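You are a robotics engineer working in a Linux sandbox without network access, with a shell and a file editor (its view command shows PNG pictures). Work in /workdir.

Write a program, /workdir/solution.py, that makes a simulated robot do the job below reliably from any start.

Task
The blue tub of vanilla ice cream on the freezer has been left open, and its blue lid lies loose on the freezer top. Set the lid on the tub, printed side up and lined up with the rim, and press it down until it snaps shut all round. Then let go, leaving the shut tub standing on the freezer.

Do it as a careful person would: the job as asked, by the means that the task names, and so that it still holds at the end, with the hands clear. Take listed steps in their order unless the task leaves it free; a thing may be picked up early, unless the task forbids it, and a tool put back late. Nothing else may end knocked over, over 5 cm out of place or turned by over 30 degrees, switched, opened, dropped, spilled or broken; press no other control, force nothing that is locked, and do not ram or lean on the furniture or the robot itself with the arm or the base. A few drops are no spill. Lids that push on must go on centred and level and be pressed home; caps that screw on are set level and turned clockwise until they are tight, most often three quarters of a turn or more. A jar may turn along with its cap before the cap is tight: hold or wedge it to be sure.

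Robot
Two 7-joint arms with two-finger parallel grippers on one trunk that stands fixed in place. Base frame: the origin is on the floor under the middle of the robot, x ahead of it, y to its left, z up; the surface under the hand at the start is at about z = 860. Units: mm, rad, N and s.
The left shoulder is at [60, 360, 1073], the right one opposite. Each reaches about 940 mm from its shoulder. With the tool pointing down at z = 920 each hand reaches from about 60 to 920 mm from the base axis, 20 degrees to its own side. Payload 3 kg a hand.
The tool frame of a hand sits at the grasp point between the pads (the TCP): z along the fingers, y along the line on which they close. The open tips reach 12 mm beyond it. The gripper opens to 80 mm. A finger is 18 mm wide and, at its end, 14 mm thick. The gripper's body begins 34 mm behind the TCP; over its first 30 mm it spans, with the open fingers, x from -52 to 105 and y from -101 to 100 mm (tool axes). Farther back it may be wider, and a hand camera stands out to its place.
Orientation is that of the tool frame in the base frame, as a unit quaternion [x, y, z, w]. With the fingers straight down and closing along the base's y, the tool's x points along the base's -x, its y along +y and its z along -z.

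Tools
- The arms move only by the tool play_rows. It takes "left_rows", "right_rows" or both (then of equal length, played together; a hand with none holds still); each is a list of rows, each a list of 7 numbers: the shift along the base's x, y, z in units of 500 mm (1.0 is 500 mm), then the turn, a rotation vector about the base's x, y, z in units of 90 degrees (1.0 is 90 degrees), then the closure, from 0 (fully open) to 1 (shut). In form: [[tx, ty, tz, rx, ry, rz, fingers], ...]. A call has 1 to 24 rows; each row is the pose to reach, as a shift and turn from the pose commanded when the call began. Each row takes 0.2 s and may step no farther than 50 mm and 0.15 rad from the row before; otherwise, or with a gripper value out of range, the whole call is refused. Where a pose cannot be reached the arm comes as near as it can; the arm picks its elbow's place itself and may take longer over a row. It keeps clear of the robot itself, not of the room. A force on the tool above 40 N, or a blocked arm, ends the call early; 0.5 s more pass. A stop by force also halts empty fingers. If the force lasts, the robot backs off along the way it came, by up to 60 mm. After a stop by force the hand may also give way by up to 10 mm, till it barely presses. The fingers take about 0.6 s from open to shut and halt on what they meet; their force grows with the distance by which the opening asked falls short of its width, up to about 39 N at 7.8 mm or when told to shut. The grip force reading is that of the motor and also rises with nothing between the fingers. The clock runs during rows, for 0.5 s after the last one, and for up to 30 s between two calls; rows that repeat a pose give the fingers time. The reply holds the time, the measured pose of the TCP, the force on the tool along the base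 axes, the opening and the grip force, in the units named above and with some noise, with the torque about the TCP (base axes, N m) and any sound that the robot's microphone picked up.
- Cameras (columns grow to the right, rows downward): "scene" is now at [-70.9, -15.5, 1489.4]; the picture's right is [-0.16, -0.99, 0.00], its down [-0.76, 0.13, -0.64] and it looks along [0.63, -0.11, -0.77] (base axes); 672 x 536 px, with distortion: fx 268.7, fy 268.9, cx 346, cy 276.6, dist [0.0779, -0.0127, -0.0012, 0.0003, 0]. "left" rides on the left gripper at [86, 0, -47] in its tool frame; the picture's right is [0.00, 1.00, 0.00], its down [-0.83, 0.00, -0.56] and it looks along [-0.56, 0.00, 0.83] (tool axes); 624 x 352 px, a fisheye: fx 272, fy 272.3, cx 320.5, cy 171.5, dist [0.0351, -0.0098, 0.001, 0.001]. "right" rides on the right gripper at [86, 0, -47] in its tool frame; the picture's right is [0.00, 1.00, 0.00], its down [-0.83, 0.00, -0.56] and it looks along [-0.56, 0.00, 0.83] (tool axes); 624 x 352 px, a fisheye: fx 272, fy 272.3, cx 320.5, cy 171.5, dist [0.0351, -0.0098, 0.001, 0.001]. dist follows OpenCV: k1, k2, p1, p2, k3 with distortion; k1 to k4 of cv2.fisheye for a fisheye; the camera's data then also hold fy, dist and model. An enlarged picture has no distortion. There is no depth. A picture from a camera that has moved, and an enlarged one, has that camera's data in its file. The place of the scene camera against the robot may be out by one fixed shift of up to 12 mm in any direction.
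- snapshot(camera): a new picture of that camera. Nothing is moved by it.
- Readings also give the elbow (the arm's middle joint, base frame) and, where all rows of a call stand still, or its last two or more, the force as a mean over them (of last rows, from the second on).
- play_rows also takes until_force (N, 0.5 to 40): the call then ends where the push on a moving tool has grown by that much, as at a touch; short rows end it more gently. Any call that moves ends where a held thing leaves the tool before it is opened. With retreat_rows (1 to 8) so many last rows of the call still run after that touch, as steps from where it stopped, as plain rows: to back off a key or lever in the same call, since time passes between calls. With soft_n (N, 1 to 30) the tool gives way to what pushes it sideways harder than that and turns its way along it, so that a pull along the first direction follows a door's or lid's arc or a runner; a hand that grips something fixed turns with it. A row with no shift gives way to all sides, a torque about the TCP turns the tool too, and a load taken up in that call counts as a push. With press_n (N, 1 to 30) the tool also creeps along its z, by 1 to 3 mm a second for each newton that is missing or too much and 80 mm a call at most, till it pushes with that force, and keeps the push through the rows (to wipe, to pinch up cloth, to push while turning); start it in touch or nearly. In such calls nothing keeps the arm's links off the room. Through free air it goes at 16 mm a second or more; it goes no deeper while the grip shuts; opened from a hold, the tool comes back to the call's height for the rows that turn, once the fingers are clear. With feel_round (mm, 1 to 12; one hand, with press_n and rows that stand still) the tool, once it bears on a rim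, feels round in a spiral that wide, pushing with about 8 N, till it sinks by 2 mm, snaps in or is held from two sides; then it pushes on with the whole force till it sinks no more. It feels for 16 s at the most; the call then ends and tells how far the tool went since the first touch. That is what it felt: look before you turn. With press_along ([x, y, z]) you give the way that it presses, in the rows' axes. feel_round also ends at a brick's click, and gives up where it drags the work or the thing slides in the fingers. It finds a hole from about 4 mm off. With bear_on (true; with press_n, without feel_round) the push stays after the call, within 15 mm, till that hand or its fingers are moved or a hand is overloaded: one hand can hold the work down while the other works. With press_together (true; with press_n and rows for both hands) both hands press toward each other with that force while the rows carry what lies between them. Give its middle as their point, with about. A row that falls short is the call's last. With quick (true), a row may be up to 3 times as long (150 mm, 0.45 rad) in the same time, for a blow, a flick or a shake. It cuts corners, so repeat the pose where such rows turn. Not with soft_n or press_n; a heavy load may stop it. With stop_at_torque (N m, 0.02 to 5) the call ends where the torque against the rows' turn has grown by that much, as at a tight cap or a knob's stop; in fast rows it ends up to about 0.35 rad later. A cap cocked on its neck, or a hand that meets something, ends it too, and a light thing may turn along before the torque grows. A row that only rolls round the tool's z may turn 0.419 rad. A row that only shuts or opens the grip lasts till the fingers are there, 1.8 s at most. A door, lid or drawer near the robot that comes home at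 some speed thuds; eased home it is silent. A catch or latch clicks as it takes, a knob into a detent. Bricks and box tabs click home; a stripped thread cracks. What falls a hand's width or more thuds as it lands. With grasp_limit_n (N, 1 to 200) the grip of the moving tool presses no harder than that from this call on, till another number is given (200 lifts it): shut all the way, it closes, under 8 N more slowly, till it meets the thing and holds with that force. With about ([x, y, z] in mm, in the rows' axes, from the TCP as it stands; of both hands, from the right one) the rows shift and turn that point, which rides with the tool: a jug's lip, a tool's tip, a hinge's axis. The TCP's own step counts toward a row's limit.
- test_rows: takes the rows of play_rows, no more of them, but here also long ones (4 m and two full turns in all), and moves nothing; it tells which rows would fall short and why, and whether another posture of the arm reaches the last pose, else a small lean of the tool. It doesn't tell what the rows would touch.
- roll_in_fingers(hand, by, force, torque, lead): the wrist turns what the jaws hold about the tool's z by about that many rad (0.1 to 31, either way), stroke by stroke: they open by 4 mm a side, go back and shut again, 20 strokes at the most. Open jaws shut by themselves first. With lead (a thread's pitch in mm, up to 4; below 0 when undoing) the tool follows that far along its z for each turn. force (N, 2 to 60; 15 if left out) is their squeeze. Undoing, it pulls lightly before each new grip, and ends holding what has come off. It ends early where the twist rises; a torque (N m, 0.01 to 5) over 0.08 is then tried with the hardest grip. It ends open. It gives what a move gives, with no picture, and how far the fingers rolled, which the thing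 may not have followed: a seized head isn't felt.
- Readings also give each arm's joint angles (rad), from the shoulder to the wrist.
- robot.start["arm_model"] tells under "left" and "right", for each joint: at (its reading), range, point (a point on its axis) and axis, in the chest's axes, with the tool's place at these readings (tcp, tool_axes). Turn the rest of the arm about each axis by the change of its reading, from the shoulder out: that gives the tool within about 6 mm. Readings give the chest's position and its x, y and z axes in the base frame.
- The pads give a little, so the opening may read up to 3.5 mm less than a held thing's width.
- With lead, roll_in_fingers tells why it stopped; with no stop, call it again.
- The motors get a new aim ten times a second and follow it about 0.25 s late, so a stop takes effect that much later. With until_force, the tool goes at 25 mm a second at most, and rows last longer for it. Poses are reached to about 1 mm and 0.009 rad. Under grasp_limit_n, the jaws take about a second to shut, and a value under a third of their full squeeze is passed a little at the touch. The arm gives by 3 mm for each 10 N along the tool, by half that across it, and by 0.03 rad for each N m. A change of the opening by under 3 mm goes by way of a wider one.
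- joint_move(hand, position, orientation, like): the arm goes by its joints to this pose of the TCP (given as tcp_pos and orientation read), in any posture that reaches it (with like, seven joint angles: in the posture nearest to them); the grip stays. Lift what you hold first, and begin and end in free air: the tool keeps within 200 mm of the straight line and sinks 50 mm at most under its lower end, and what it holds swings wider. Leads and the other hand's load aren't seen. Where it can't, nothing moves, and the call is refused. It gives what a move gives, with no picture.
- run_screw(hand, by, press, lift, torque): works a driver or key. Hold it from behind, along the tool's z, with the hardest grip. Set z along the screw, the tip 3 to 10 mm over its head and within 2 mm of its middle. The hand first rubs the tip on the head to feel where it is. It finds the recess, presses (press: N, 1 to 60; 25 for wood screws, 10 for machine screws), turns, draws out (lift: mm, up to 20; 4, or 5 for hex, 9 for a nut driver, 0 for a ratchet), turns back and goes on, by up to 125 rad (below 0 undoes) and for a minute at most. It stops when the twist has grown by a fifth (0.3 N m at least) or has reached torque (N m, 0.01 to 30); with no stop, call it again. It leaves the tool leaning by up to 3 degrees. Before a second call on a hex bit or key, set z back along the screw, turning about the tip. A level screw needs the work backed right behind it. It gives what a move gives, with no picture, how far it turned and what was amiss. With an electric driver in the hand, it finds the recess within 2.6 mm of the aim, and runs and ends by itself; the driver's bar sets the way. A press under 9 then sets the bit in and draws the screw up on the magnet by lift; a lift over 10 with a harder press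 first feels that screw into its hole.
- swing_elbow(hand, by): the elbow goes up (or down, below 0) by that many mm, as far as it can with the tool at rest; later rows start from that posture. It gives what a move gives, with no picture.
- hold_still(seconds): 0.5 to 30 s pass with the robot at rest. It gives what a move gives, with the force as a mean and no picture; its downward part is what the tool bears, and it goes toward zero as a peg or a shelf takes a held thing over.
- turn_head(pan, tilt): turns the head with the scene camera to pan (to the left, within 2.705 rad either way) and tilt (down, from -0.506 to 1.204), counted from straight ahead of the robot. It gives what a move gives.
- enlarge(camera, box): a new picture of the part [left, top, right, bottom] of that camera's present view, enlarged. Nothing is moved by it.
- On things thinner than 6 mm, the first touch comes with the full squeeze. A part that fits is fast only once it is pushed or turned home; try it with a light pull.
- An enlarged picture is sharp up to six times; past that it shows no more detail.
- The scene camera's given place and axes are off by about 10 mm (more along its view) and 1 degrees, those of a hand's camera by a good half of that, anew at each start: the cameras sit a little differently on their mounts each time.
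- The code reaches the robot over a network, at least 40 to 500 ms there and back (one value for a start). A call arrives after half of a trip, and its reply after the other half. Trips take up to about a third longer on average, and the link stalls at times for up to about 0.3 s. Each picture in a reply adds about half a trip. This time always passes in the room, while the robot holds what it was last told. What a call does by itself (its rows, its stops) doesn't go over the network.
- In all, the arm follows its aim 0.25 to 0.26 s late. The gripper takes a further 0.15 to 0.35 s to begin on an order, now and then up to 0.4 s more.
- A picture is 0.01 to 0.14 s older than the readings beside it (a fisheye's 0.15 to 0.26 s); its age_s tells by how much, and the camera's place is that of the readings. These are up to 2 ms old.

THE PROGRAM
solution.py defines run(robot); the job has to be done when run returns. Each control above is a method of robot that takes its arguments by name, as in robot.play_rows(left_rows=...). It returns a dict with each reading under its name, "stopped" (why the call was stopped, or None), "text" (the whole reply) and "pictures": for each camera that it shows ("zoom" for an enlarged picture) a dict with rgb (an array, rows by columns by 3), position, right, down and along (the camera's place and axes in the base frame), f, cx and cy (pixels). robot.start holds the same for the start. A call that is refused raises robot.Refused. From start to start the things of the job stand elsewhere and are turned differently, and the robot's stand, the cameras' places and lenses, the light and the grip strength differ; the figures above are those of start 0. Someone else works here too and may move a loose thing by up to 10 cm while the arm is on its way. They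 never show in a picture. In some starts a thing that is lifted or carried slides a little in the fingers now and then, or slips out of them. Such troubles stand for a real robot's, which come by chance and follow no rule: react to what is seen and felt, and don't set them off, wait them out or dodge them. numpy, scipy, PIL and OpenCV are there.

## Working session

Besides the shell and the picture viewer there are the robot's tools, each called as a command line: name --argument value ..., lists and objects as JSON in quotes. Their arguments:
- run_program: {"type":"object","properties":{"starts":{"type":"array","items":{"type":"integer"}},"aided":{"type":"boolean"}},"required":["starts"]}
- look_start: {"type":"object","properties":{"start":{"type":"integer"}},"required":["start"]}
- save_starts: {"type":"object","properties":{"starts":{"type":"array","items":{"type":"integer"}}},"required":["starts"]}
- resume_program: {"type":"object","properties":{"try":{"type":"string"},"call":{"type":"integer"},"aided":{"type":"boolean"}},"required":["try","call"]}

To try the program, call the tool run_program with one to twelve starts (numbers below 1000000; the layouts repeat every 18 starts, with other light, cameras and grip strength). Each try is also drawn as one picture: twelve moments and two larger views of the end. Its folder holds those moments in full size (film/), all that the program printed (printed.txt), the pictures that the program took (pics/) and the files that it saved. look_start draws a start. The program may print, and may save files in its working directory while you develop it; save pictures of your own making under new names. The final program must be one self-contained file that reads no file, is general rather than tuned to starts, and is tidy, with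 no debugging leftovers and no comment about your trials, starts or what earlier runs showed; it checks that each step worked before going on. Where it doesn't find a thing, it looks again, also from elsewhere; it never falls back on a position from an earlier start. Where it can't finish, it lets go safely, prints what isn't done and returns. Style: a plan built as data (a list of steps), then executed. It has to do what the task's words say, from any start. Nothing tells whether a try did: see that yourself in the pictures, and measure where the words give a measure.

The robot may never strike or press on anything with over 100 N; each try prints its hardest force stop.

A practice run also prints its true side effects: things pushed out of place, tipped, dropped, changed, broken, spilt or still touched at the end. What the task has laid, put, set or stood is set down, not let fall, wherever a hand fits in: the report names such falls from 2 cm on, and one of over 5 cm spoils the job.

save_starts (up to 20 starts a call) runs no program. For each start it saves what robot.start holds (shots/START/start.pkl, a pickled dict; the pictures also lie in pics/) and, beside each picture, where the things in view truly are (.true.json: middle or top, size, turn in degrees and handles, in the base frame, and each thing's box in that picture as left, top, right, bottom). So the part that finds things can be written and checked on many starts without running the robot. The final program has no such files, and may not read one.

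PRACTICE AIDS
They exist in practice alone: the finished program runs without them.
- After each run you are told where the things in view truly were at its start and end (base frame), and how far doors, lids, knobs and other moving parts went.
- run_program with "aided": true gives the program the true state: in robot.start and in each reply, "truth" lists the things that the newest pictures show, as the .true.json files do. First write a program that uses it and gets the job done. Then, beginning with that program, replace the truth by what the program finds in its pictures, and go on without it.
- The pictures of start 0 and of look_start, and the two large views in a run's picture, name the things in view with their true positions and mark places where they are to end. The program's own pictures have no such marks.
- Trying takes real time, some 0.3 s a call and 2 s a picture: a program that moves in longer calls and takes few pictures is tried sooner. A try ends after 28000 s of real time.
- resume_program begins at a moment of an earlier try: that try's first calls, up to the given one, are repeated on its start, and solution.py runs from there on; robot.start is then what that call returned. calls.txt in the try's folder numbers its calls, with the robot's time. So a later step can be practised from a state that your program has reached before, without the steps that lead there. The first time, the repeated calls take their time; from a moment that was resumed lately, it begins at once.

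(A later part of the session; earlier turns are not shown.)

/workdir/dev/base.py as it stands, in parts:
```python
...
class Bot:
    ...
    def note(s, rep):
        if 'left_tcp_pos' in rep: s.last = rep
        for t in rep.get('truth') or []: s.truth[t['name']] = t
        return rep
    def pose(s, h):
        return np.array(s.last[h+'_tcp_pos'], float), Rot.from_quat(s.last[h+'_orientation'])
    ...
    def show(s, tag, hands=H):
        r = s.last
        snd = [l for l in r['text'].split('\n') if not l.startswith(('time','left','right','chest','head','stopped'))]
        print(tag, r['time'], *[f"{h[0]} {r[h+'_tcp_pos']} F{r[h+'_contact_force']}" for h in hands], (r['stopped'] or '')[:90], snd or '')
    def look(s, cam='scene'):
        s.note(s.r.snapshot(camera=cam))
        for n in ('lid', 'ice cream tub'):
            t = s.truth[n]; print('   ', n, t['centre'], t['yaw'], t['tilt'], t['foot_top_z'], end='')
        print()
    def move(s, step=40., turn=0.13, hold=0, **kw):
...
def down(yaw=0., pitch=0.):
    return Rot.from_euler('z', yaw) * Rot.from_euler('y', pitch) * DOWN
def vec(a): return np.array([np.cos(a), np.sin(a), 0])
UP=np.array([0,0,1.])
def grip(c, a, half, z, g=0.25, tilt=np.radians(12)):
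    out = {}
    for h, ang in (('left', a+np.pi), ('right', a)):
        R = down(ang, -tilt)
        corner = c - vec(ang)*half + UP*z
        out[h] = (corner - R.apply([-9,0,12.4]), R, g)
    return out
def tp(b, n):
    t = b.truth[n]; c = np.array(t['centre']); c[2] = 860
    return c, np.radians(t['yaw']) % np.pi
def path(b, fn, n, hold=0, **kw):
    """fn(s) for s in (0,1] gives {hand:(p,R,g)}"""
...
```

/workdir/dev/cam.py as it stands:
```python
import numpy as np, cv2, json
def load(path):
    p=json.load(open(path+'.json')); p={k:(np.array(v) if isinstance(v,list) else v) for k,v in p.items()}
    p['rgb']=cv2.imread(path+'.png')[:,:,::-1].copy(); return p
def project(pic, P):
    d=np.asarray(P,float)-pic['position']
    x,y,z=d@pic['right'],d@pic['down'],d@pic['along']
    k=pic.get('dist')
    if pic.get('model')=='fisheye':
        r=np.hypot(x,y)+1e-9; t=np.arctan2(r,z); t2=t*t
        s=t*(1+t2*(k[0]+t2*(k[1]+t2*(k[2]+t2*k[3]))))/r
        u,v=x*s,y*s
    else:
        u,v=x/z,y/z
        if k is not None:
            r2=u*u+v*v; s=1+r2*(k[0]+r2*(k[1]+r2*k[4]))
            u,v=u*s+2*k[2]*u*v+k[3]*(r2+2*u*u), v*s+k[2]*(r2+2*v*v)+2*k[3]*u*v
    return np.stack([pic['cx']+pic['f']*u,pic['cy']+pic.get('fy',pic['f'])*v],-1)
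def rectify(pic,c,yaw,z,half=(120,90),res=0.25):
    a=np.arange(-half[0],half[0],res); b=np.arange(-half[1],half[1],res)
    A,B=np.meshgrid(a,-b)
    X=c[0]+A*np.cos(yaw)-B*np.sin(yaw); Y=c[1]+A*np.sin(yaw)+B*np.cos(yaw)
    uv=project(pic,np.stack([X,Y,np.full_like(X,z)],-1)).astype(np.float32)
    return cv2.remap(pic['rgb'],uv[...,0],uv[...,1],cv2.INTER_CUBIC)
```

```bash
cd /workdir; R=runs/011_start1/pics; ls $R/*.png | tr '\n' ' '; python3 -c "
import sys,glob; sys.path.insert(0,'dev')
from cam import *
fs=sorted(glob.glob('$R/*.png'))
out=[]
for f in ['$R/000_scene', '$R/000_right', fs[-1][:-4]]:
    im=rectify(load(f),(700,0),np.radians(-90),860,(600,330),1.5).copy()
    for x in range(400,1001,100):
        v=int((1030-x)/1.5); cv2.line(im,(0,v),(12,v),(255,0,0)); cv2.putText(im,str(x),(14,v+4),0,.4,(255,0,0))
    for y in range(-500,501,100):
        u=int((600-y)/1.5); cv2.line(im,(u,0),(u,12),(255,0,0)); cv2.putText(im,str(y),(u-10,24),0,.4,(255,0,0))
    out.append(im)
a=load(fs[3][:-4])['rgb']; a=cv2.resize(a,(800,451),interpolation=cv2.INTER_CUBIC)[:440]
cv2.imwrite('pics/a.png',np.vstack([np.hstack(out[:2]),np.hstack([out[2],a])])[:,:,::-1])
"
```

```text
runs/011_start1/pics/000_left.png runs/011_start1/pics/000_right.png runs/011_start1/pics/000_scene.png runs/011_start1/pics/002_left.png runs/011_start1/pics/004_left.png runs/011_start1/pics/008_left.png runs/011_start1/pics/011_left.png runs/011_start1/pics/014_left.png runs/011_start1/pics/017_left.png runs/011_start1/pics/019_left.png 
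```

View /workdir/pics/a.png

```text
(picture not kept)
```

```bash
cd /workdir; cat dev/base.py > solution.py; cat >> solution.py <<'EOF'

def run(robot):
    b = Bot(robot); b.look()
    t, at = tp(b, 'ice cream tub')
    b.cmd = {h: v[:2] for h, v in grip(t, at, 81, 95).items()}
    S = 78
    def rel():
        b.note(robot.snapshot(camera='right'))
        l, la = tp(b, 'lid'); u, ua = tp(b, 'ice cream tub')
        return f"lid-tub {np.round([(l-u)@vec(at), (l-u)@vec(at+np.pi/2)],1)} {round(np.degrees(la-ua))} tub {np.round([(u-t)@vec(at), (u-t)@vec(at+np.pi/2)],1)} {b.truth['lid']['foot_top_z']}"
    for du, dv, da in ((0,0,0),(0,1.5,0),(0,-2.5,0),(2,0,0),(-3,0,0),(0,0,2.5),(0,4,0),(-2.5,-2.5,0),(5,0,0)):
        t, at = tp(b, 'ice cream tub')
        c, a = t+vec(at)*du+vec(at+np.pi/2)*dv, at+np.radians(da)
        b.move(**grip(c, a, S, 98), step=2, turn=0.02)
        out = []
        for z in (93, 91, 89):
            r = b.move(**grip(c, a, S, z), step=1, turn=0.02, hold=3)
            out.append(f"{z}: " + ' '.join(f"{r[h+'_tcp_pos'][2]-870.2:.1f}/{r[h+'_mean force'][2]}" for h in H) + (' SNAP' if 'heard' in r['text'] else ''))
        print(du, dv, da, '|', ' | '.join(out), rel())
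        b.move(**grip(c, a, S, 98), step=2, turn=0.02)
    b.show('end')
EOF
```

```text
(no output)
```

resume_program --try "runs/007_start3" --call 14 --aided true

```text
start 3: the program ran to its end; ended at 98 s after 55 calls; force stops 0; side effects: ice cream tub/cap is still touched; picture: runs/012_start3/film.png
truly, at the start (base frame, mm): ice cream tub middle [692.0, 168.0, 905.0], turned 68.0 degrees; lid middle [700.0, -150.0, 865.0], turned -90.0 degrees
truly, at the end (base frame, mm): ice cream tub middle [692.0, 169.0, 905.0], turned 68.0 degrees; lid middle [695.0, 175.0, 961.0], turned -112.0 degrees; left chest thermostat dial middle [486.0, -70.0, 668.0], turned to 90.0 degrees (shut 0.0, open 180.0); left freezer lid middle [1064.0, -3.0, 827.0], turned to -0.0 degrees (shut 0.0, open 56.0)
truly, parts that move: left chest thermostat dial turns from 0 (shut) to 180 (open) degrees: 90 at the start, 90 to 90 on the way, 90 at the end; left freezer lid turns from 0 (shut) to 56 (open) degrees: -0 at the start, -0 to -0 on the way, -0 at the end
    lid [693.0, 169.0, 955.0] -112.0 0 [950.0, 960.0]    ice cream tub [692.0, 168.0, 905.0] 68.0 0 [860.0, 949.0]
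0 0 0 | 93: 94.2/0.17 93.4/2.78 | 91: 92.4/0.22 92.7/5.9 | 89: 91.0/0.43 91.0/5.62 lid-tub [ 2.2 -0.2] 0 tub [0. 0.] [946.0, 959.0]
0 1.5 0 | 93: 94.0/0.15 91.8/-0.14 | 91: 93.5/1.52 90.9/1.64 | 89: 90.3/0.74 90.0/2.77 lid-tub [0.9 0.4] 0 tub [0. 0.] [945.0, 959.0]
0 -2.5 0 | 93: 95.0/-0.04 91.3/-0.41 | 91: 94.2/1.91 91.0/1.25 | 89: 91.9/2.76 89.9/2.62 lid-tub [ 1.5 -3.7] 0 tub [0. 0.] [947.0, 959.0]
2 0 0 | 93: 93.9/0.06 91.5/-0.12 | 91: 92.6/0.31 90.6/0.14 | 89: 90.6/0.52 90.3/2.65 lid-tub [ 3.5 -0.7] 0 tub [0. 0.] [946.0, 959.0]
-3 0 0 | 93: 93.7/0.04 91.5/-0.19 | 91: 92.4/0.32 89.7/-0.14 | 89: 90.7/-0.08 87.8/-0.02 lid-tub [-1.3  0.6] 0 tub [-0.9 -0.4] [946.0, 957.0]
0 0 2.5 | 93: 95.1/0.4 91.9/-0.38 | 91: 93.0/0.12 90.2/-0.08 | 89: 90.8/0.84 90.0/2.93 lid-tub [ 1.3 -0.6] 3 tub [0. 0.] [946.0, 959.0]
0 4 0 | 93: 94.3/0.16 91.8/-0.16 | 91: 93.3/1.23 90.6/-0.15 | 89: 91.4/1.96 88.4/1.52 lid-tub [1.1 2.6] 0 tub [0. 0.] [947.0, 959.0]
-2.5 -2.5 0 | 93: 94.2/0.12 91.7/-0.37 | 91: 93.0/0.82 90.2/0.35 | 89: 91.6/1.29 88.3/2.14 lid-tub [-1.1 -2.6] 0 tub [0. 0.] [949.0, 959.0]
5 0 0 | 93: 94.4/-0.36 91.5/-0.22 | 91: 92.6/0.51 89.3/-0.36 | 89: 91.0/0.72 89.1/1.86 lid-tub [ 6.1 -1.8] 0 tub [0. 0.] [948.0, 959.0]
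end 97.6 l [729.4, 262.8, 968.9] F[5.6, 10.4, 0.5] r [659.5, 87.5, 966.4] F[-5.1, -10.5, -0.2]
```

```bash
cd /workdir; cat dev/base.py > solution.py; cat >> solution.py <<'EOF'

def run(robot):
    b = Bot(robot); b.look()
    t, at = tp(b, 'ice cream tub')
    b.cmd = {h: v[:2] for h, v in grip(t, at, 81, 95).items()}
    def rel():
        b.note(robot.snapshot(camera='right'))
        l, la = tp(b, 'lid'); u, ua = tp(b, 'ice cream tub')
        return f"{np.round([(l-u)@vec(at), (l-u)@vec(at+np.pi/2)],1)} {round(np.degrees(la-ua))} tub {np.round([(u-t)@vec(at), (u-t)@vec(at+np.pi/2)],1)} {b.truth['lid']['foot_top_z']}"
    for du, dv, da in ((0,2.5,0),(2.5,0,0),(-2.5,-2.5,0),(0,0,2.5),(2,-2,-2),(0,4,0),(-4,0,0), (0,-7,0)):
        t, at = tp(b, 'ice cream tub')
        c, a = t+vec(at)*du+vec(at+np.pi/2)*dv, at+np.radians(da)
        b.move(**grip(c, a, 81, 98), step=2, turn=0.02)
        b.move(**grip(c, a, 81, 93), step=2, turn=0.02)
        b.move(**grip(c, a, 85.5, 90), step=1, hold=1)
        s1 = rel()
        def wig(s):
            r = 5*min(1, 3*s, 6*(1-s)); ph = s*2*np.pi*2.5
            return grip(c+vec(a)*r*.8*np.cos(ph)+vec(a+np.pi/2)*r*1.2*np.sin(ph), a, 85.5, 90)
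        r = path(b, wig, 24)
        print(du, dv, da, '|', s1, '|', rel(), 'SNAP' if 'heard' in r['text'] else '')
        l, la = tp(b, 'lid')
        b.move(**grip(l, la, 87, 90), step=2, turn=0.02)
        b.move(**grip(l, la, 81, 90), step=2, turn=0.02)
        b.move(**grip(l, la, 81, 98), step=2, turn=0.02)
    b.show('end')
EOF
```

```text
(no output)
```

resume_program --try "runs/007_start3" --call 14 --aided true

```text
start 3: the program ran to its end; ended at 142 s after 73 calls; force stops 0; side effects: ice cream tub was pushed out of place; ice cream tub/cap is still touched; picture: runs/013_start3/film.png
truly, at the start (base frame, mm): ice cream tub middle [692.0, 168.0, 905.0], turned 68.0 degrees; lid middle [700.0, -150.0, 865.0], turned -90.0 degrees
truly, at the end (base frame, mm): ice cream tub middle [697.0, 174.0, 905.0], turned 29.0 degrees; lid middle [697.0, 175.0, 957.0], turned -152.0 degrees; left chest thermostat dial middle [486.0, -70.0, 668.0], turned to 90.0 degrees (shut 0.0, open 180.0); left freezer lid middle [1064.0, -3.0, 827.0], turned to -0.0 degrees (shut 0.0, open 56.0)
truly, parts that move: left chest thermostat dial turns from 0 (shut) to 180 (open) degrees: 90 at the start, 90 to 90 on the way, 90 at the end; left freezer lid turns from 0 (shut) to 56 (open) degrees: -0 at the start, -0 to -0 on the way, -0 at the end
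    lid [693.0, 169.0, 955.0] -112.0 0 [950.0, 960.0]    ice cream tub [692.0, 168.0, 905.0] 68.0 0 [860.0, 949.0]
0 2.5 0 | [-0.2  3.2] 0 tub [0. 0.] [945.0, 959.0] | [0. 0.] -1 tub [1.1 2.6] [945.0, 954.0] 
2.5 0 0 | [2.2 0. ] -1 tub [0. 0.] [944.0, 960.0] | [0. 0.] -1 tub [ 3.6 -0.4] [944.0, 957.0] 
-2.5 -2.5 0 | [0. 0.] -1 tub [-0.8 -0.5] [943.0, 958.0] | [-0.8 -0.5] -1 tub [-0.6 -2.8] [945.0, 954.0] 
0 0 2.5 | [0.8 0.6] 2 tub [0. 0.] [949.0, 959.0] | [0. 0.] -1 tub [ 1.4 -0.2] [945.0, 954.0] 
2 -2 -2 | [ 2.  -2.3] -2 tub [0. 0.] [944.0, 961.0] | [0. 0.] -2 tub [ 3.5 -1. ] [945.0, 954.0] 
0 4 0 | [-0.1  4.2] 1 tub [0. 0.] [942.0, 961.0] | [-0.7  0.7] -1 tub [2.1 3.6] [945.0, 954.0] 
-4 0 0 | [-3.6  0.3] -1 tub [0. 0.] [943.0, 959.0] | [0. 0.] -2 tub [-3.6  0.3] [944.0, 956.0] 
0 -7 0 | [-0.2 -7.2] 0 tub [0. 0.] [942.0, 961.0] | [0. 0.] -2 tub [ 2.1 -3.9] [945.0, 954.0] 
end 141.5 l [779.9, 220.1, 969.2] F[7.8, 3.2, -1.2] r [612.6, 130.4, 966.9] F[-7.5, -4.0, -0.6]
```

```bash
cd /workdir; cat dev/base.py > solution.py; cat >> solution.py <<'EOF'

def run(robot):
    b = Bot(robot); log = []
    SH = {'left': np.array([60,360,0.]), 'right': np.array([60,-360,0.])}
    def shot(h, tag):
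        rep = b.note(robot.snapshot(camera=h)); log.append(dict(tag=tag, hand=h, pic=rep['pictures'][h], truth={k:dict(v) for k,v in b.truth.items()}, pose=b.pose(h)[0]))
    park = lambda h: {h: ([450, 330 if h=='left' else -330, 1150], down(), 0)}
    b.move(**park('left'), **park('right'))
    for h, name, sg in (('right','lid',-1),('left','ice cream tub',1)):
        for yaw, z, lean in ((0,290,0),(70,170,0),(-15,170,0),(-60,230,12),(-105,170,0),(0,290,0)):
            c, _ = tp(b, name)
            if yaw == 0 and z == 290 and log and log[-1]['hand']==h: b.move(**{h:(c+UP*230, down(np.radians(-50*sg)), 0)})
            a = np.radians(yaw*sg)
            b.move(**{h:(c+UP*z-vec(a)*(20 if z>200 else -5), down(a, -np.radians(lean)), 0)}, hold=1); shot(h, f'cal {yaw} {z}')
        b.move(**park(h))
    t, at = tp(b, 'ice cream tub')
    b.move(**grip(t, at, 84, 175), hold=1)
    for z in (175, 140, 110):
        b.move(**grip(t, at, 84, z), hold=1); b.show(f'hover {z}')
        for h in H: shot(h, f'hover {z}')
    pickle.dump(log, open('views.pkl','wb'))
EOF
```

```text
(no output)
```

run_program --starts '[0,2,3,4,6,10,15,13]' --aided true

```text
start 0: the program ran to its end; ended at 57 s after 39 calls; force stops 0; side effects: none; picture: runs/014_start0/film.png
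truly, at the start (base frame, mm): ice cream tub middle [694.0, 72.0, 905.0], turned -94.0 degrees; lid middle [700.0, -150.0, 865.0], turned -90.0 degrees
truly, at the end (base frame, mm): ice cream tub middle [641.0, 29.0, 905.0], turned -96.0 degrees; lid middle [700.0, -150.0, 865.0], turned -90.0 degrees; left chest thermostat dial middle [486.0, -70.0, 668.0], turned to 90.0 degrees (shut 0.0, open 180.0); left freezer lid middle [1064.0, -3.0, 827.0], turned to -0.0 degrees (shut 0.0, open 56.0)
truly, parts that move: left chest thermostat dial turns from 0 (shut) to 180 (open) degrees: 90 at the start, 90 to 90 on the way, 90 at the end; left carton flap turns from 0 (shut) to 190 (open) degrees: 234.1 at the start, 234.1 to 234.1 on the way, 234.1 at the end; left freezer lid turns from 0 (shut) to 56 (open) degrees: -0 at the start, -0 to -0 on the way, -0 at the end
hover 175 53.2 l [702.0, 166.5, 1044.5] F[-0.4, 1.0, 0.9] r [686.4, -23.2, 1046.6] F[-0.3, 0.0, 0.3]  
hover 140 54.9 l [701.4, 168.0, 1009.2] F[-0.3, -0.2, 0.2] r [687.6, -23.9, 1010.2] F[0.1, -0.7, -0.6]  
hover 110 56.5 l [702.5, 168.7, 980.3] F[0.5, 0.3, -0.9] r [687.8, -22.4, 979.5] F[0.6, 0.2, -0.5]

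start 2: the program ran to its end; ended at 59 s after 39 calls; force stops 0; side effects: none; picture: runs/014_start2/film.png
truly, at the start (base frame, mm): ice cream tub middle [597.0, 94.0, 905.0], turned 63.0 degrees; lid middle [650.0, -200.0, 865.0], turned -90.0 degrees
truly, at the end (base frame, mm): ice cream tub middle [597.0, 94.0, 905.0], turned 63.0 degrees; lid middle [650.0, -200.0, 865.0], turned -90.0 degrees; left chest thermostat dial middle [436.0, -120.0, 668.0], turned to 90.0 degrees (shut 0.0, open 180.0)
truly, parts that move: left chest thermostat dial turns from 0 (shut) to 180 (open) degrees: 90 at the start, 90 to 90 on the way, 90 at the end; left carton flap turns from 0 (shut) to 190 (open) degrees: 234.1 at the start, 234.1 to 234.1 on the way, 234.1 at the end; left freezer lid turns from 0 (shut) to 56 (open) degrees: -0 at the start, -0 to -0 on the way, -0 at the end
hover 175 54.4 l [640.6, 178.4, 1045.3] F[0.2, 0.7, -0.4] r [554.3, 8.7, 1044.4] F[0.0, 0.3, 0.7]  
hover 140 56.4 l [639.9, 177.0, 1010.5] F[0.6, -0.3, -0.2] r [555.3, 7.1, 1009.4] F[0.3, 0.2, -0.1]  
hover 110 58.5 l [639.2, 176.9, 979.2] F[-0.3, 0.1, -0.1] r [555.9, 8.4, 979.6] F[-0.3, 0.4, -1.3]

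start 3: the program ran to its end; ended at 51 s after 39 calls; force stops 0; side effects: none; picture: runs/014_start3/film.png
truly, at the start (base frame, mm): ice cream tub middle [692.0, 168.0, 905.0], turned 68.0 degrees; lid middle [700.0, -150.0, 865.0], turned -90.0 degrees
truly, at the end (base frame, mm): ice cream tub middle [692.0, 168.0, 905.0], turned 68.0 degrees; lid middle [700.0, -150.0, 865.0], turned -90.0 degrees; left chest thermostat dial middle [486.0, -70.0, 668.0], turned to 90.0 degrees (shut 0.0, open 180.0); left freezer lid middle [1064.0, -3.0, 827.0], turned to -0.0 degrees (shut 0.0, open 56.0)
truly, parts that move: left chest thermostat dial turns from 0 (shut) to 180 (open) degrees: 90 at the start, 90 to 90 on the way, 90 at the end; left carton flap turns from 0 (shut) to 190 (open) degrees: 234.1 at the start, 234.1 to 234.1 on the way, 234.1 at the end; left freezer lid turns from 0 (shut) to 56 (open) degrees: -0 at the start, -0 to -0 on the way, -0 at the end
hover 175 47.5 l [727.3, 257.1, 1045.5] F[-1.2, 0.6, -0.5] r [656.3, 81.5, 1044.8] F[0.3, 0.8, -0.3]  
hover 140 48.8 l [727.9, 257.3, 1011.3] F[-0.2, -0.1, 0.4] r [657.5, 81.2, 1010.4] F[0.3, 0.6, -0.7]  
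hover 110 50.2 l [728.5, 256.4, 980.9] F[0.5, -0.2, -0.9] r [657.3, 79.9, 978.7] F[-0.5, -0.4, 0.0]

start 4: the program ran to its end; ended at 54 s after 39 calls; force stops 0; side effects: none; picture: runs/014_start4/film.png
truly, at the start (base frame, mm): ice cream tub middle [623.0, 139.0, 905.0], turned 45.0 degrees; lid middle [650.0, -150.0, 865.0], turned -90.0 degrees
truly, at the end (base frame, mm): ice cream tub middle [623.0, 139.0, 905.0], turned 45.0 degrees; lid middle [650.0, -150.0, 865.0], turned -90.0 degrees; left chest thermostat dial middle [436.0, -70.0, 668.0], turned to 90.0 degrees (shut 0.0, open 180.0); left freezer lid middle [1014.0, -3.0, 827.0], turned to -0.0 degrees (shut 0.0, open 56.0)
truly, parts that move: left chest thermostat dial turns from 0 (shut) to 180 (open) degrees: 90 at the start, 90 to 90 on the way, 90 at the end; left carton flap turns from 0 (shut) to 190 (open) degrees: 234.1 at the start, 234.1 to 234.1 on the way, 234.1 at the end; left freezer lid turns from 0 (shut) to 56 (open) degrees: -0 at the start, -0 to -0 on the way, -0 at the end
hover 175 50.5 l [689.4, 206.5, 1044.8] F[-0.6, -0.7, -0.5] r [554.7, 71.7, 1045.4] F[0.6, 0.8, 0.0]  
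hover 140 52.1 l [690.7, 206.6, 1009.8] F[0.7, -0.7, -0.9] r [555.3, 71.4, 1009.5] F[-0.8, -0.3, -0.1]  
hover 110 53.6 l [690.6, 206.2, 980.1] F[-0.2, -0.5, -0.3] r [555.2, 72.0, 980.3] F[-0.4, -0.9, -0.1]

start 6: the program ran to its end; ended at 59 s after 39 calls; force stops 0; side effects: none; picture: runs/014_start6/film.png
truly, at the start (base frame, mm): ice cream tub middle [667.0, 57.0, 905.0], turned 118.0 degrees; lid middle [750.0, -200.0, 865.0], turned -90.0 degrees
truly, at the end (base frame, mm): ice cream tub middle [667.0, 57.0, 905.0], turned 118.0 degrees; lid middle [750.0, -200.0, 865.0], turned -90.0 degrees; left chest thermostat dial middle [536.0, -120.0, 668.0], turned to 90.0 degrees (shut 0.0, open 180.0); left freezer lid middle [1114.0, -53.0, 827.0], turned to -0.0 degrees (shut 0.0, open 56.0)
truly, parts that move: left chest thermostat dial turns from 0 (shut) to 180 (open) degrees: 90 at the start, 90 to 90 on the way, 90 at the end; left carton flap turns from 0 (shut) to 190 (open) degrees: 234.1 at the start, 234.1 to 234.1 on the way, 234.1 at the end; left freezer lid turns from 0 (shut) to 56 (open) degrees: -0 at the start, -0 to -0 on the way, -0 at the end
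hover 175 54.0 l [622.4, 141.4, 1045.2] F[0.3, -0.2, -0.2] r [711.6, -26.8, 1045.0] F[0.1, 0.3, -0.3]  
hover 140 56.6 l [622.6, 141.1, 1010.2] F[-0.2, -1.0, -0.1] r [711.5, -26.5, 1009.5] F[-0.7, 0.2, 0.1]  
hover 110 58.5 l [622.8, 142.3, 980.0] F[0.3, 0.4, -0.2] r [711.4, -27.3, 979.8] F[0.8, -0.3, -0.4]

start 10: the program ran to its end; ended at 53 s after 39 calls; force stops 0; side effects: none; picture: runs/014_start10/film.png
truly, at the start (base frame, mm): ice cream tub middle [633.0, 76.0, 905.0], turned -66.0 degrees; lid middle [650.0, -200.0, 865.0], turned -90.0 degrees
truly, at the end (base frame, mm): ice cream tub middle [602.0, 151.0, 905.0], turned -65.0 degrees; lid middle [650.0, -200.0, 865.0], turned -90.0 degrees; left freezer lid middle [1014.0, -53.0, 827.0], turned to -0.0 degrees (shut 0.0, open 56.0); left chest thermostat dial middle [436.0, -120.0, 668.0], turned to 90.0 degrees (shut 0.0, open 180.0)
truly, parts that move: left chest thermostat dial turns from 0 (shut) to 180 (open) degrees: 90 at the start, 90 to 90 on the way, 90 at the end; left carton flap turns from 0 (shut) to 190 (open) degrees: 234.1 at the start, 234.1 to 234.1 on the way, 234.1 at the end; left freezer lid turns from 0 (shut) to 56 (open) degrees: -0 at the start, -0 to -0 on the way, -0 at the end
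hover 175 49.6 l [594.2, 164.0, 1045.5] F[-0.3, 0.7, -0.1] r [672.5, -10.4, 1045.2] F[-0.1, 0.0, 1.0]  
hover 140 51.2 l [593.7, 163.3, 1010.0] F[-0.2, 0.7, -0.1] r [672.1, -11.2, 1010.0] F[1.0, 0.4, -0.1]  
hover 110 52.7 l [594.4, 163.0, 980.1] F[0.8, 0.7, 0.0] r [672.2, -12.0, 979.7] F[-0.1, 0.2, 0.0]

start 15: the program ran to its end; ended at 55 s after 39 calls; force stops 0; side effects: none; picture: runs/014_start15/film.png
truly, at the start (base frame, mm): ice cream tub middle [668.0, 73.0, 905.0], turned -31.0 degrees; lid middle [700.0, -200.0, 865.0], turned -90.0 degrees
truly, at the end (base frame, mm): ice cream tub middle [668.0, 73.0, 905.0], turned -31.0 degrees; lid middle [700.0, -200.0, 865.0], turned -90.0 degrees; left freezer lid middle [1064.0, -53.0, 827.0], turned to -0.0 degrees (shut 0.0, open 56.0); left chest thermostat dial middle [486.0, -120.0, 668.0], turned to 90.0 degrees (shut 0.0, open 180.0)
truly, parts that move: left chest thermostat dial turns from 0 (shut) to 180 (open) degrees: 90 at the start, 90 to 90 on the way, 90 at the end; left carton flap turns from 0 (shut) to 190 (open) degrees: 234.1 at the start, 234.1 to 234.1 on the way, 234.1 at the end; left freezer lid turns from 0 (shut) to 56 (open) degrees: -0 at the start, -0 to -0 on the way, -0 at the end
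hover 175 50.7 l [579.2, 131.7, 1051.2] F[1.0, -0.9, 0.5] r [730.7, 2.3, 1051.1] F[-0.6, 0.4, -0.2]  
hover 140 52.4 l [579.1, 130.7, 1015.3] F[0.5, -0.1, 0.3] r [729.5, 2.4, 1017.1] F[-0.5, -0.1, 0.2]  
hover 110 54.6 l [580.6, 130.7, 984.6] F[0.6, 0.2, 0.6] r [729.2, 2.2, 986.6] F[-0.4, -0.6, 0.1]

start 13: the program ran to its end; ended at 52 s after 39 calls; force stops 0; side effects: none; picture: runs/014_start13/film.png
truly, at the start (base frame, mm): ice cream tub middle [667.0, 81.0, 905.0], turned -33.0 degrees; lid middle [700.0, -150.0, 865.0], turned -90.0 degrees
truly, at the end (base frame, mm): ice cream tub middle [667.0, 81.0, 905.0], turned -33.0 degrees; lid middle [700.0, -150.0, 865.0], turned -90.0 degrees; left freezer lid middle [1064.0, -3.0, 827.0], turned to -0.0 degrees (shut 0.0, open 56.0); left chest thermostat dial middle [486.0, -70.0, 668.0], turned to 90.0 degrees (shut 0.0, open 180.0)
truly, parts that move: left chest thermostat dial turns from 0 (shut) to 180 (open) degrees: 90 at the start, 90 to 90 on the way, 90 at the end; left carton flap turns from 0 (shut) to 190 (open) degrees: 234.1 at the start, 234.1 to 234.1 on the way, 234.1 at the end; left freezer lid turns from 0 (shut) to 56 (open) degrees: -0 at the start, -0 to -0 on the way, -0 at the end
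hover 175 49.3 l [579.8, 142.3, 1050.6] F[-0.4, 0.0, 0.0] r [729.1, 7.6, 1051.3] F[0.6, 0.0, -0.4]  
hover 140 50.5 l [579.7, 142.2, 1015.3] F[0.7, 0.6, 0.4] r [728.9, 7.3, 1016.8] F[0.2, 0.5, -0.5]  
hover 110 51.7 l [579.8, 142.1, 985.6] F[-0.5, -0.2, -0.5] r [729.5, 7.4, 985.9] F[0.1, 1.0, -0.1]
```

```bash
cd /workdir; python3 -c "
import pickle,cv2,numpy as np
for s in (0,10):
    L=pickle.load(open(f'runs/014_start{s}/views.pkl','rb'))
    print([(v['tag'],v['hand'][0],v['truth']['ice cream tub']['centre'][:2]) for v in L[10:14]])
L=pickle.load(open('runs/014_start4/views.pkl','rb'))
ims=[v['pic']['rgb'][:,:,::-1] for v in [L[i] for i in (1,3,7,9,12,14)]]
ims+= [cv2.imread(f) for f in sorted(__import__('glob').glob('runs/007_start3/pics/*.png'))[5:8]]
cv2.imwrite('pics/a.png',cv2.resize(np.vstack([np.hstack(ims[i:i+3]) for i in (0,3,6)]),None,fx=.85,fy=.85,interpolation=cv2.INTER_AREA))
"
```

```text
[('cal -105 170', 'l', [694.0, 72.0]), ('cal 0 290', 'l', [694.0, 72.0]), ('hover 175', 'l', [694.0, 72.0]), ('hover 175', 'r', [694.0, 72.0])]
[('cal -105 170', 'l', [633.0, 76.0]), ('cal 0 290', 'l', [633.0, 76.0]), ('hover 175', 'l', [633.0, 76.0]), ('hover 175', 'r', [633.0, 76.0])]
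```

View /workdir/pics/a.png

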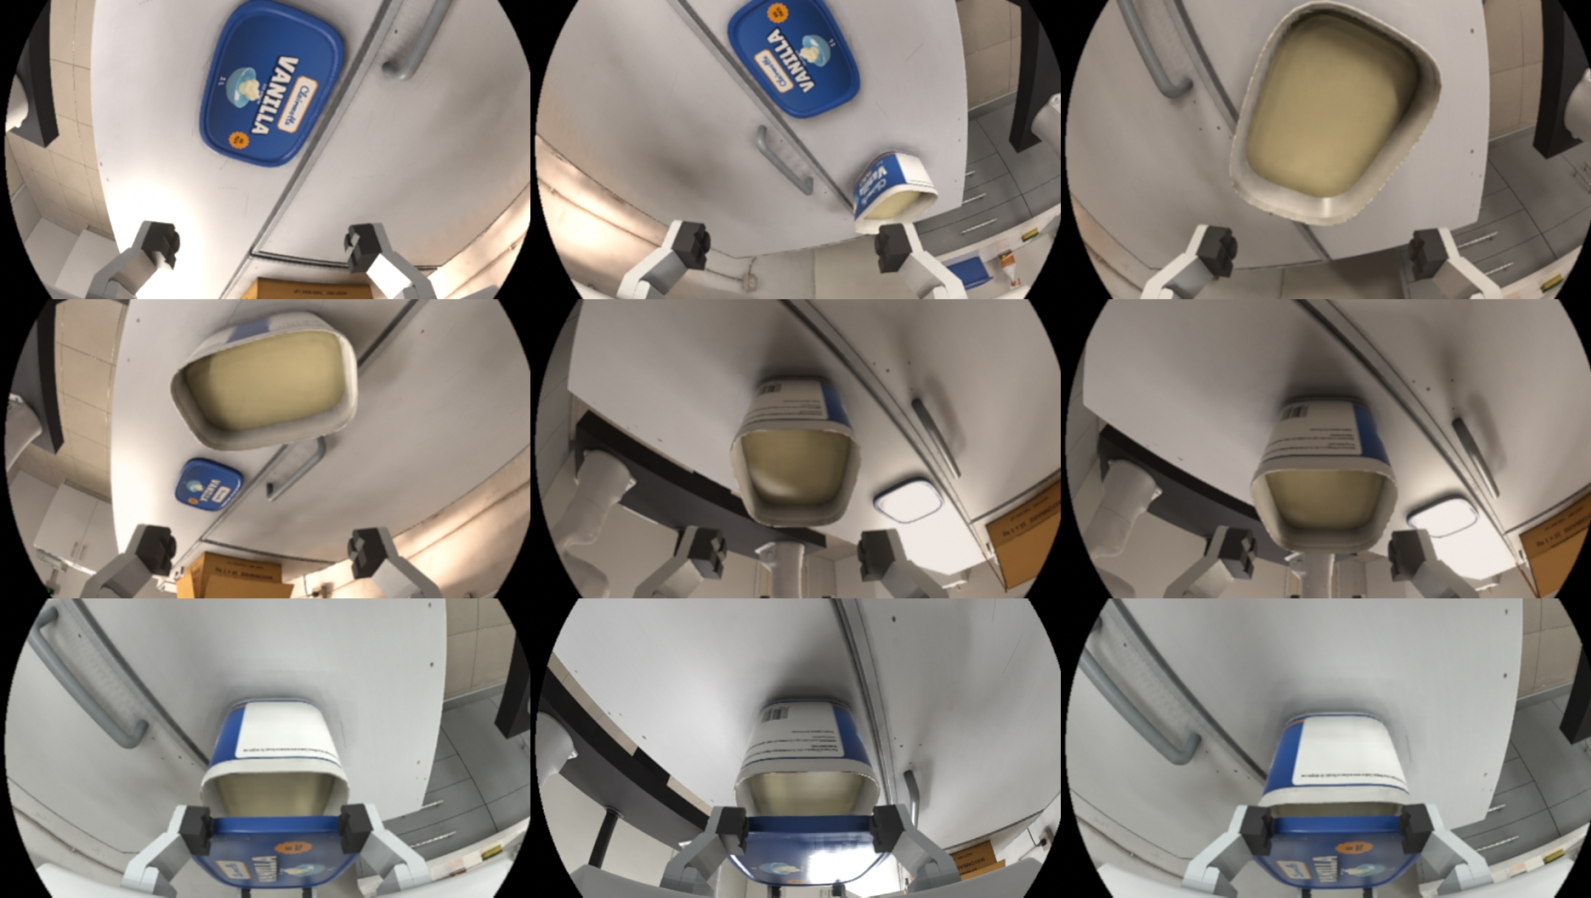

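```bash
cd /workdir; python3 -c "
import pickle,cv2,numpy as np
for s in (0,10):
    L=pickle.load(open(f'runs/014_start{s}/views.pkl','rb'))
    print([(v['tag'],v['hand'][0],v['truth']['ice cream tub']['centre'][:2]) for v in L[13:]])
ims=[]
for s in (0,2,6,10,13,15):
    L=pickle.load(open(f'runs/014_start{s}/views.pkl','rb'))
    for i in (2,8,12,15):
        rgb=L[i]['pic']['rgb'].astype(np.float32)
        rgb=cv2.GaussianBlur(rgb,(0,0),0.7)
        c=np.log(((rgb[...,0]+rgb[...,1])/2+6)/(rgb[...,2]+6)); m=rgb.sum(2)>150
        c-=np.median(c[m])
        ims.append(cv2.applyColorMap(np.clip(128+c*280,0,255).astype(np.uint8),cv2.COLORMAP_TURBO)[:300,110:530])
cv2.imwrite('pics/a.png',cv2.resize(np.vstack([np.hstack(ims[i:i+4]) for i in range(0,24,4)]),None,fx=.72,fy=.72,interpolation=cv2.INTER_AREA))
"
```

```text
[('hover 175', 'r', [694.0, 72.0]), ('hover 140', 'l', [641.0, 29.0]), ('hover 140', 'r', [641.0, 29.0]), ('hover 110', 'l', [641.0, 29.0]), ('hover 110', 'r', [641.0, 29.0])]
[('hover 175', 'r', [633.0, 76.0]), ('hover 140', 'l', [604.0, 145.0]), ('hover 140', 'r', [602.0, 151.0]), ('hover 110', 'l', [602.0, 151.0]), ('hover 110', 'r', [602.0, 151.0])]
```

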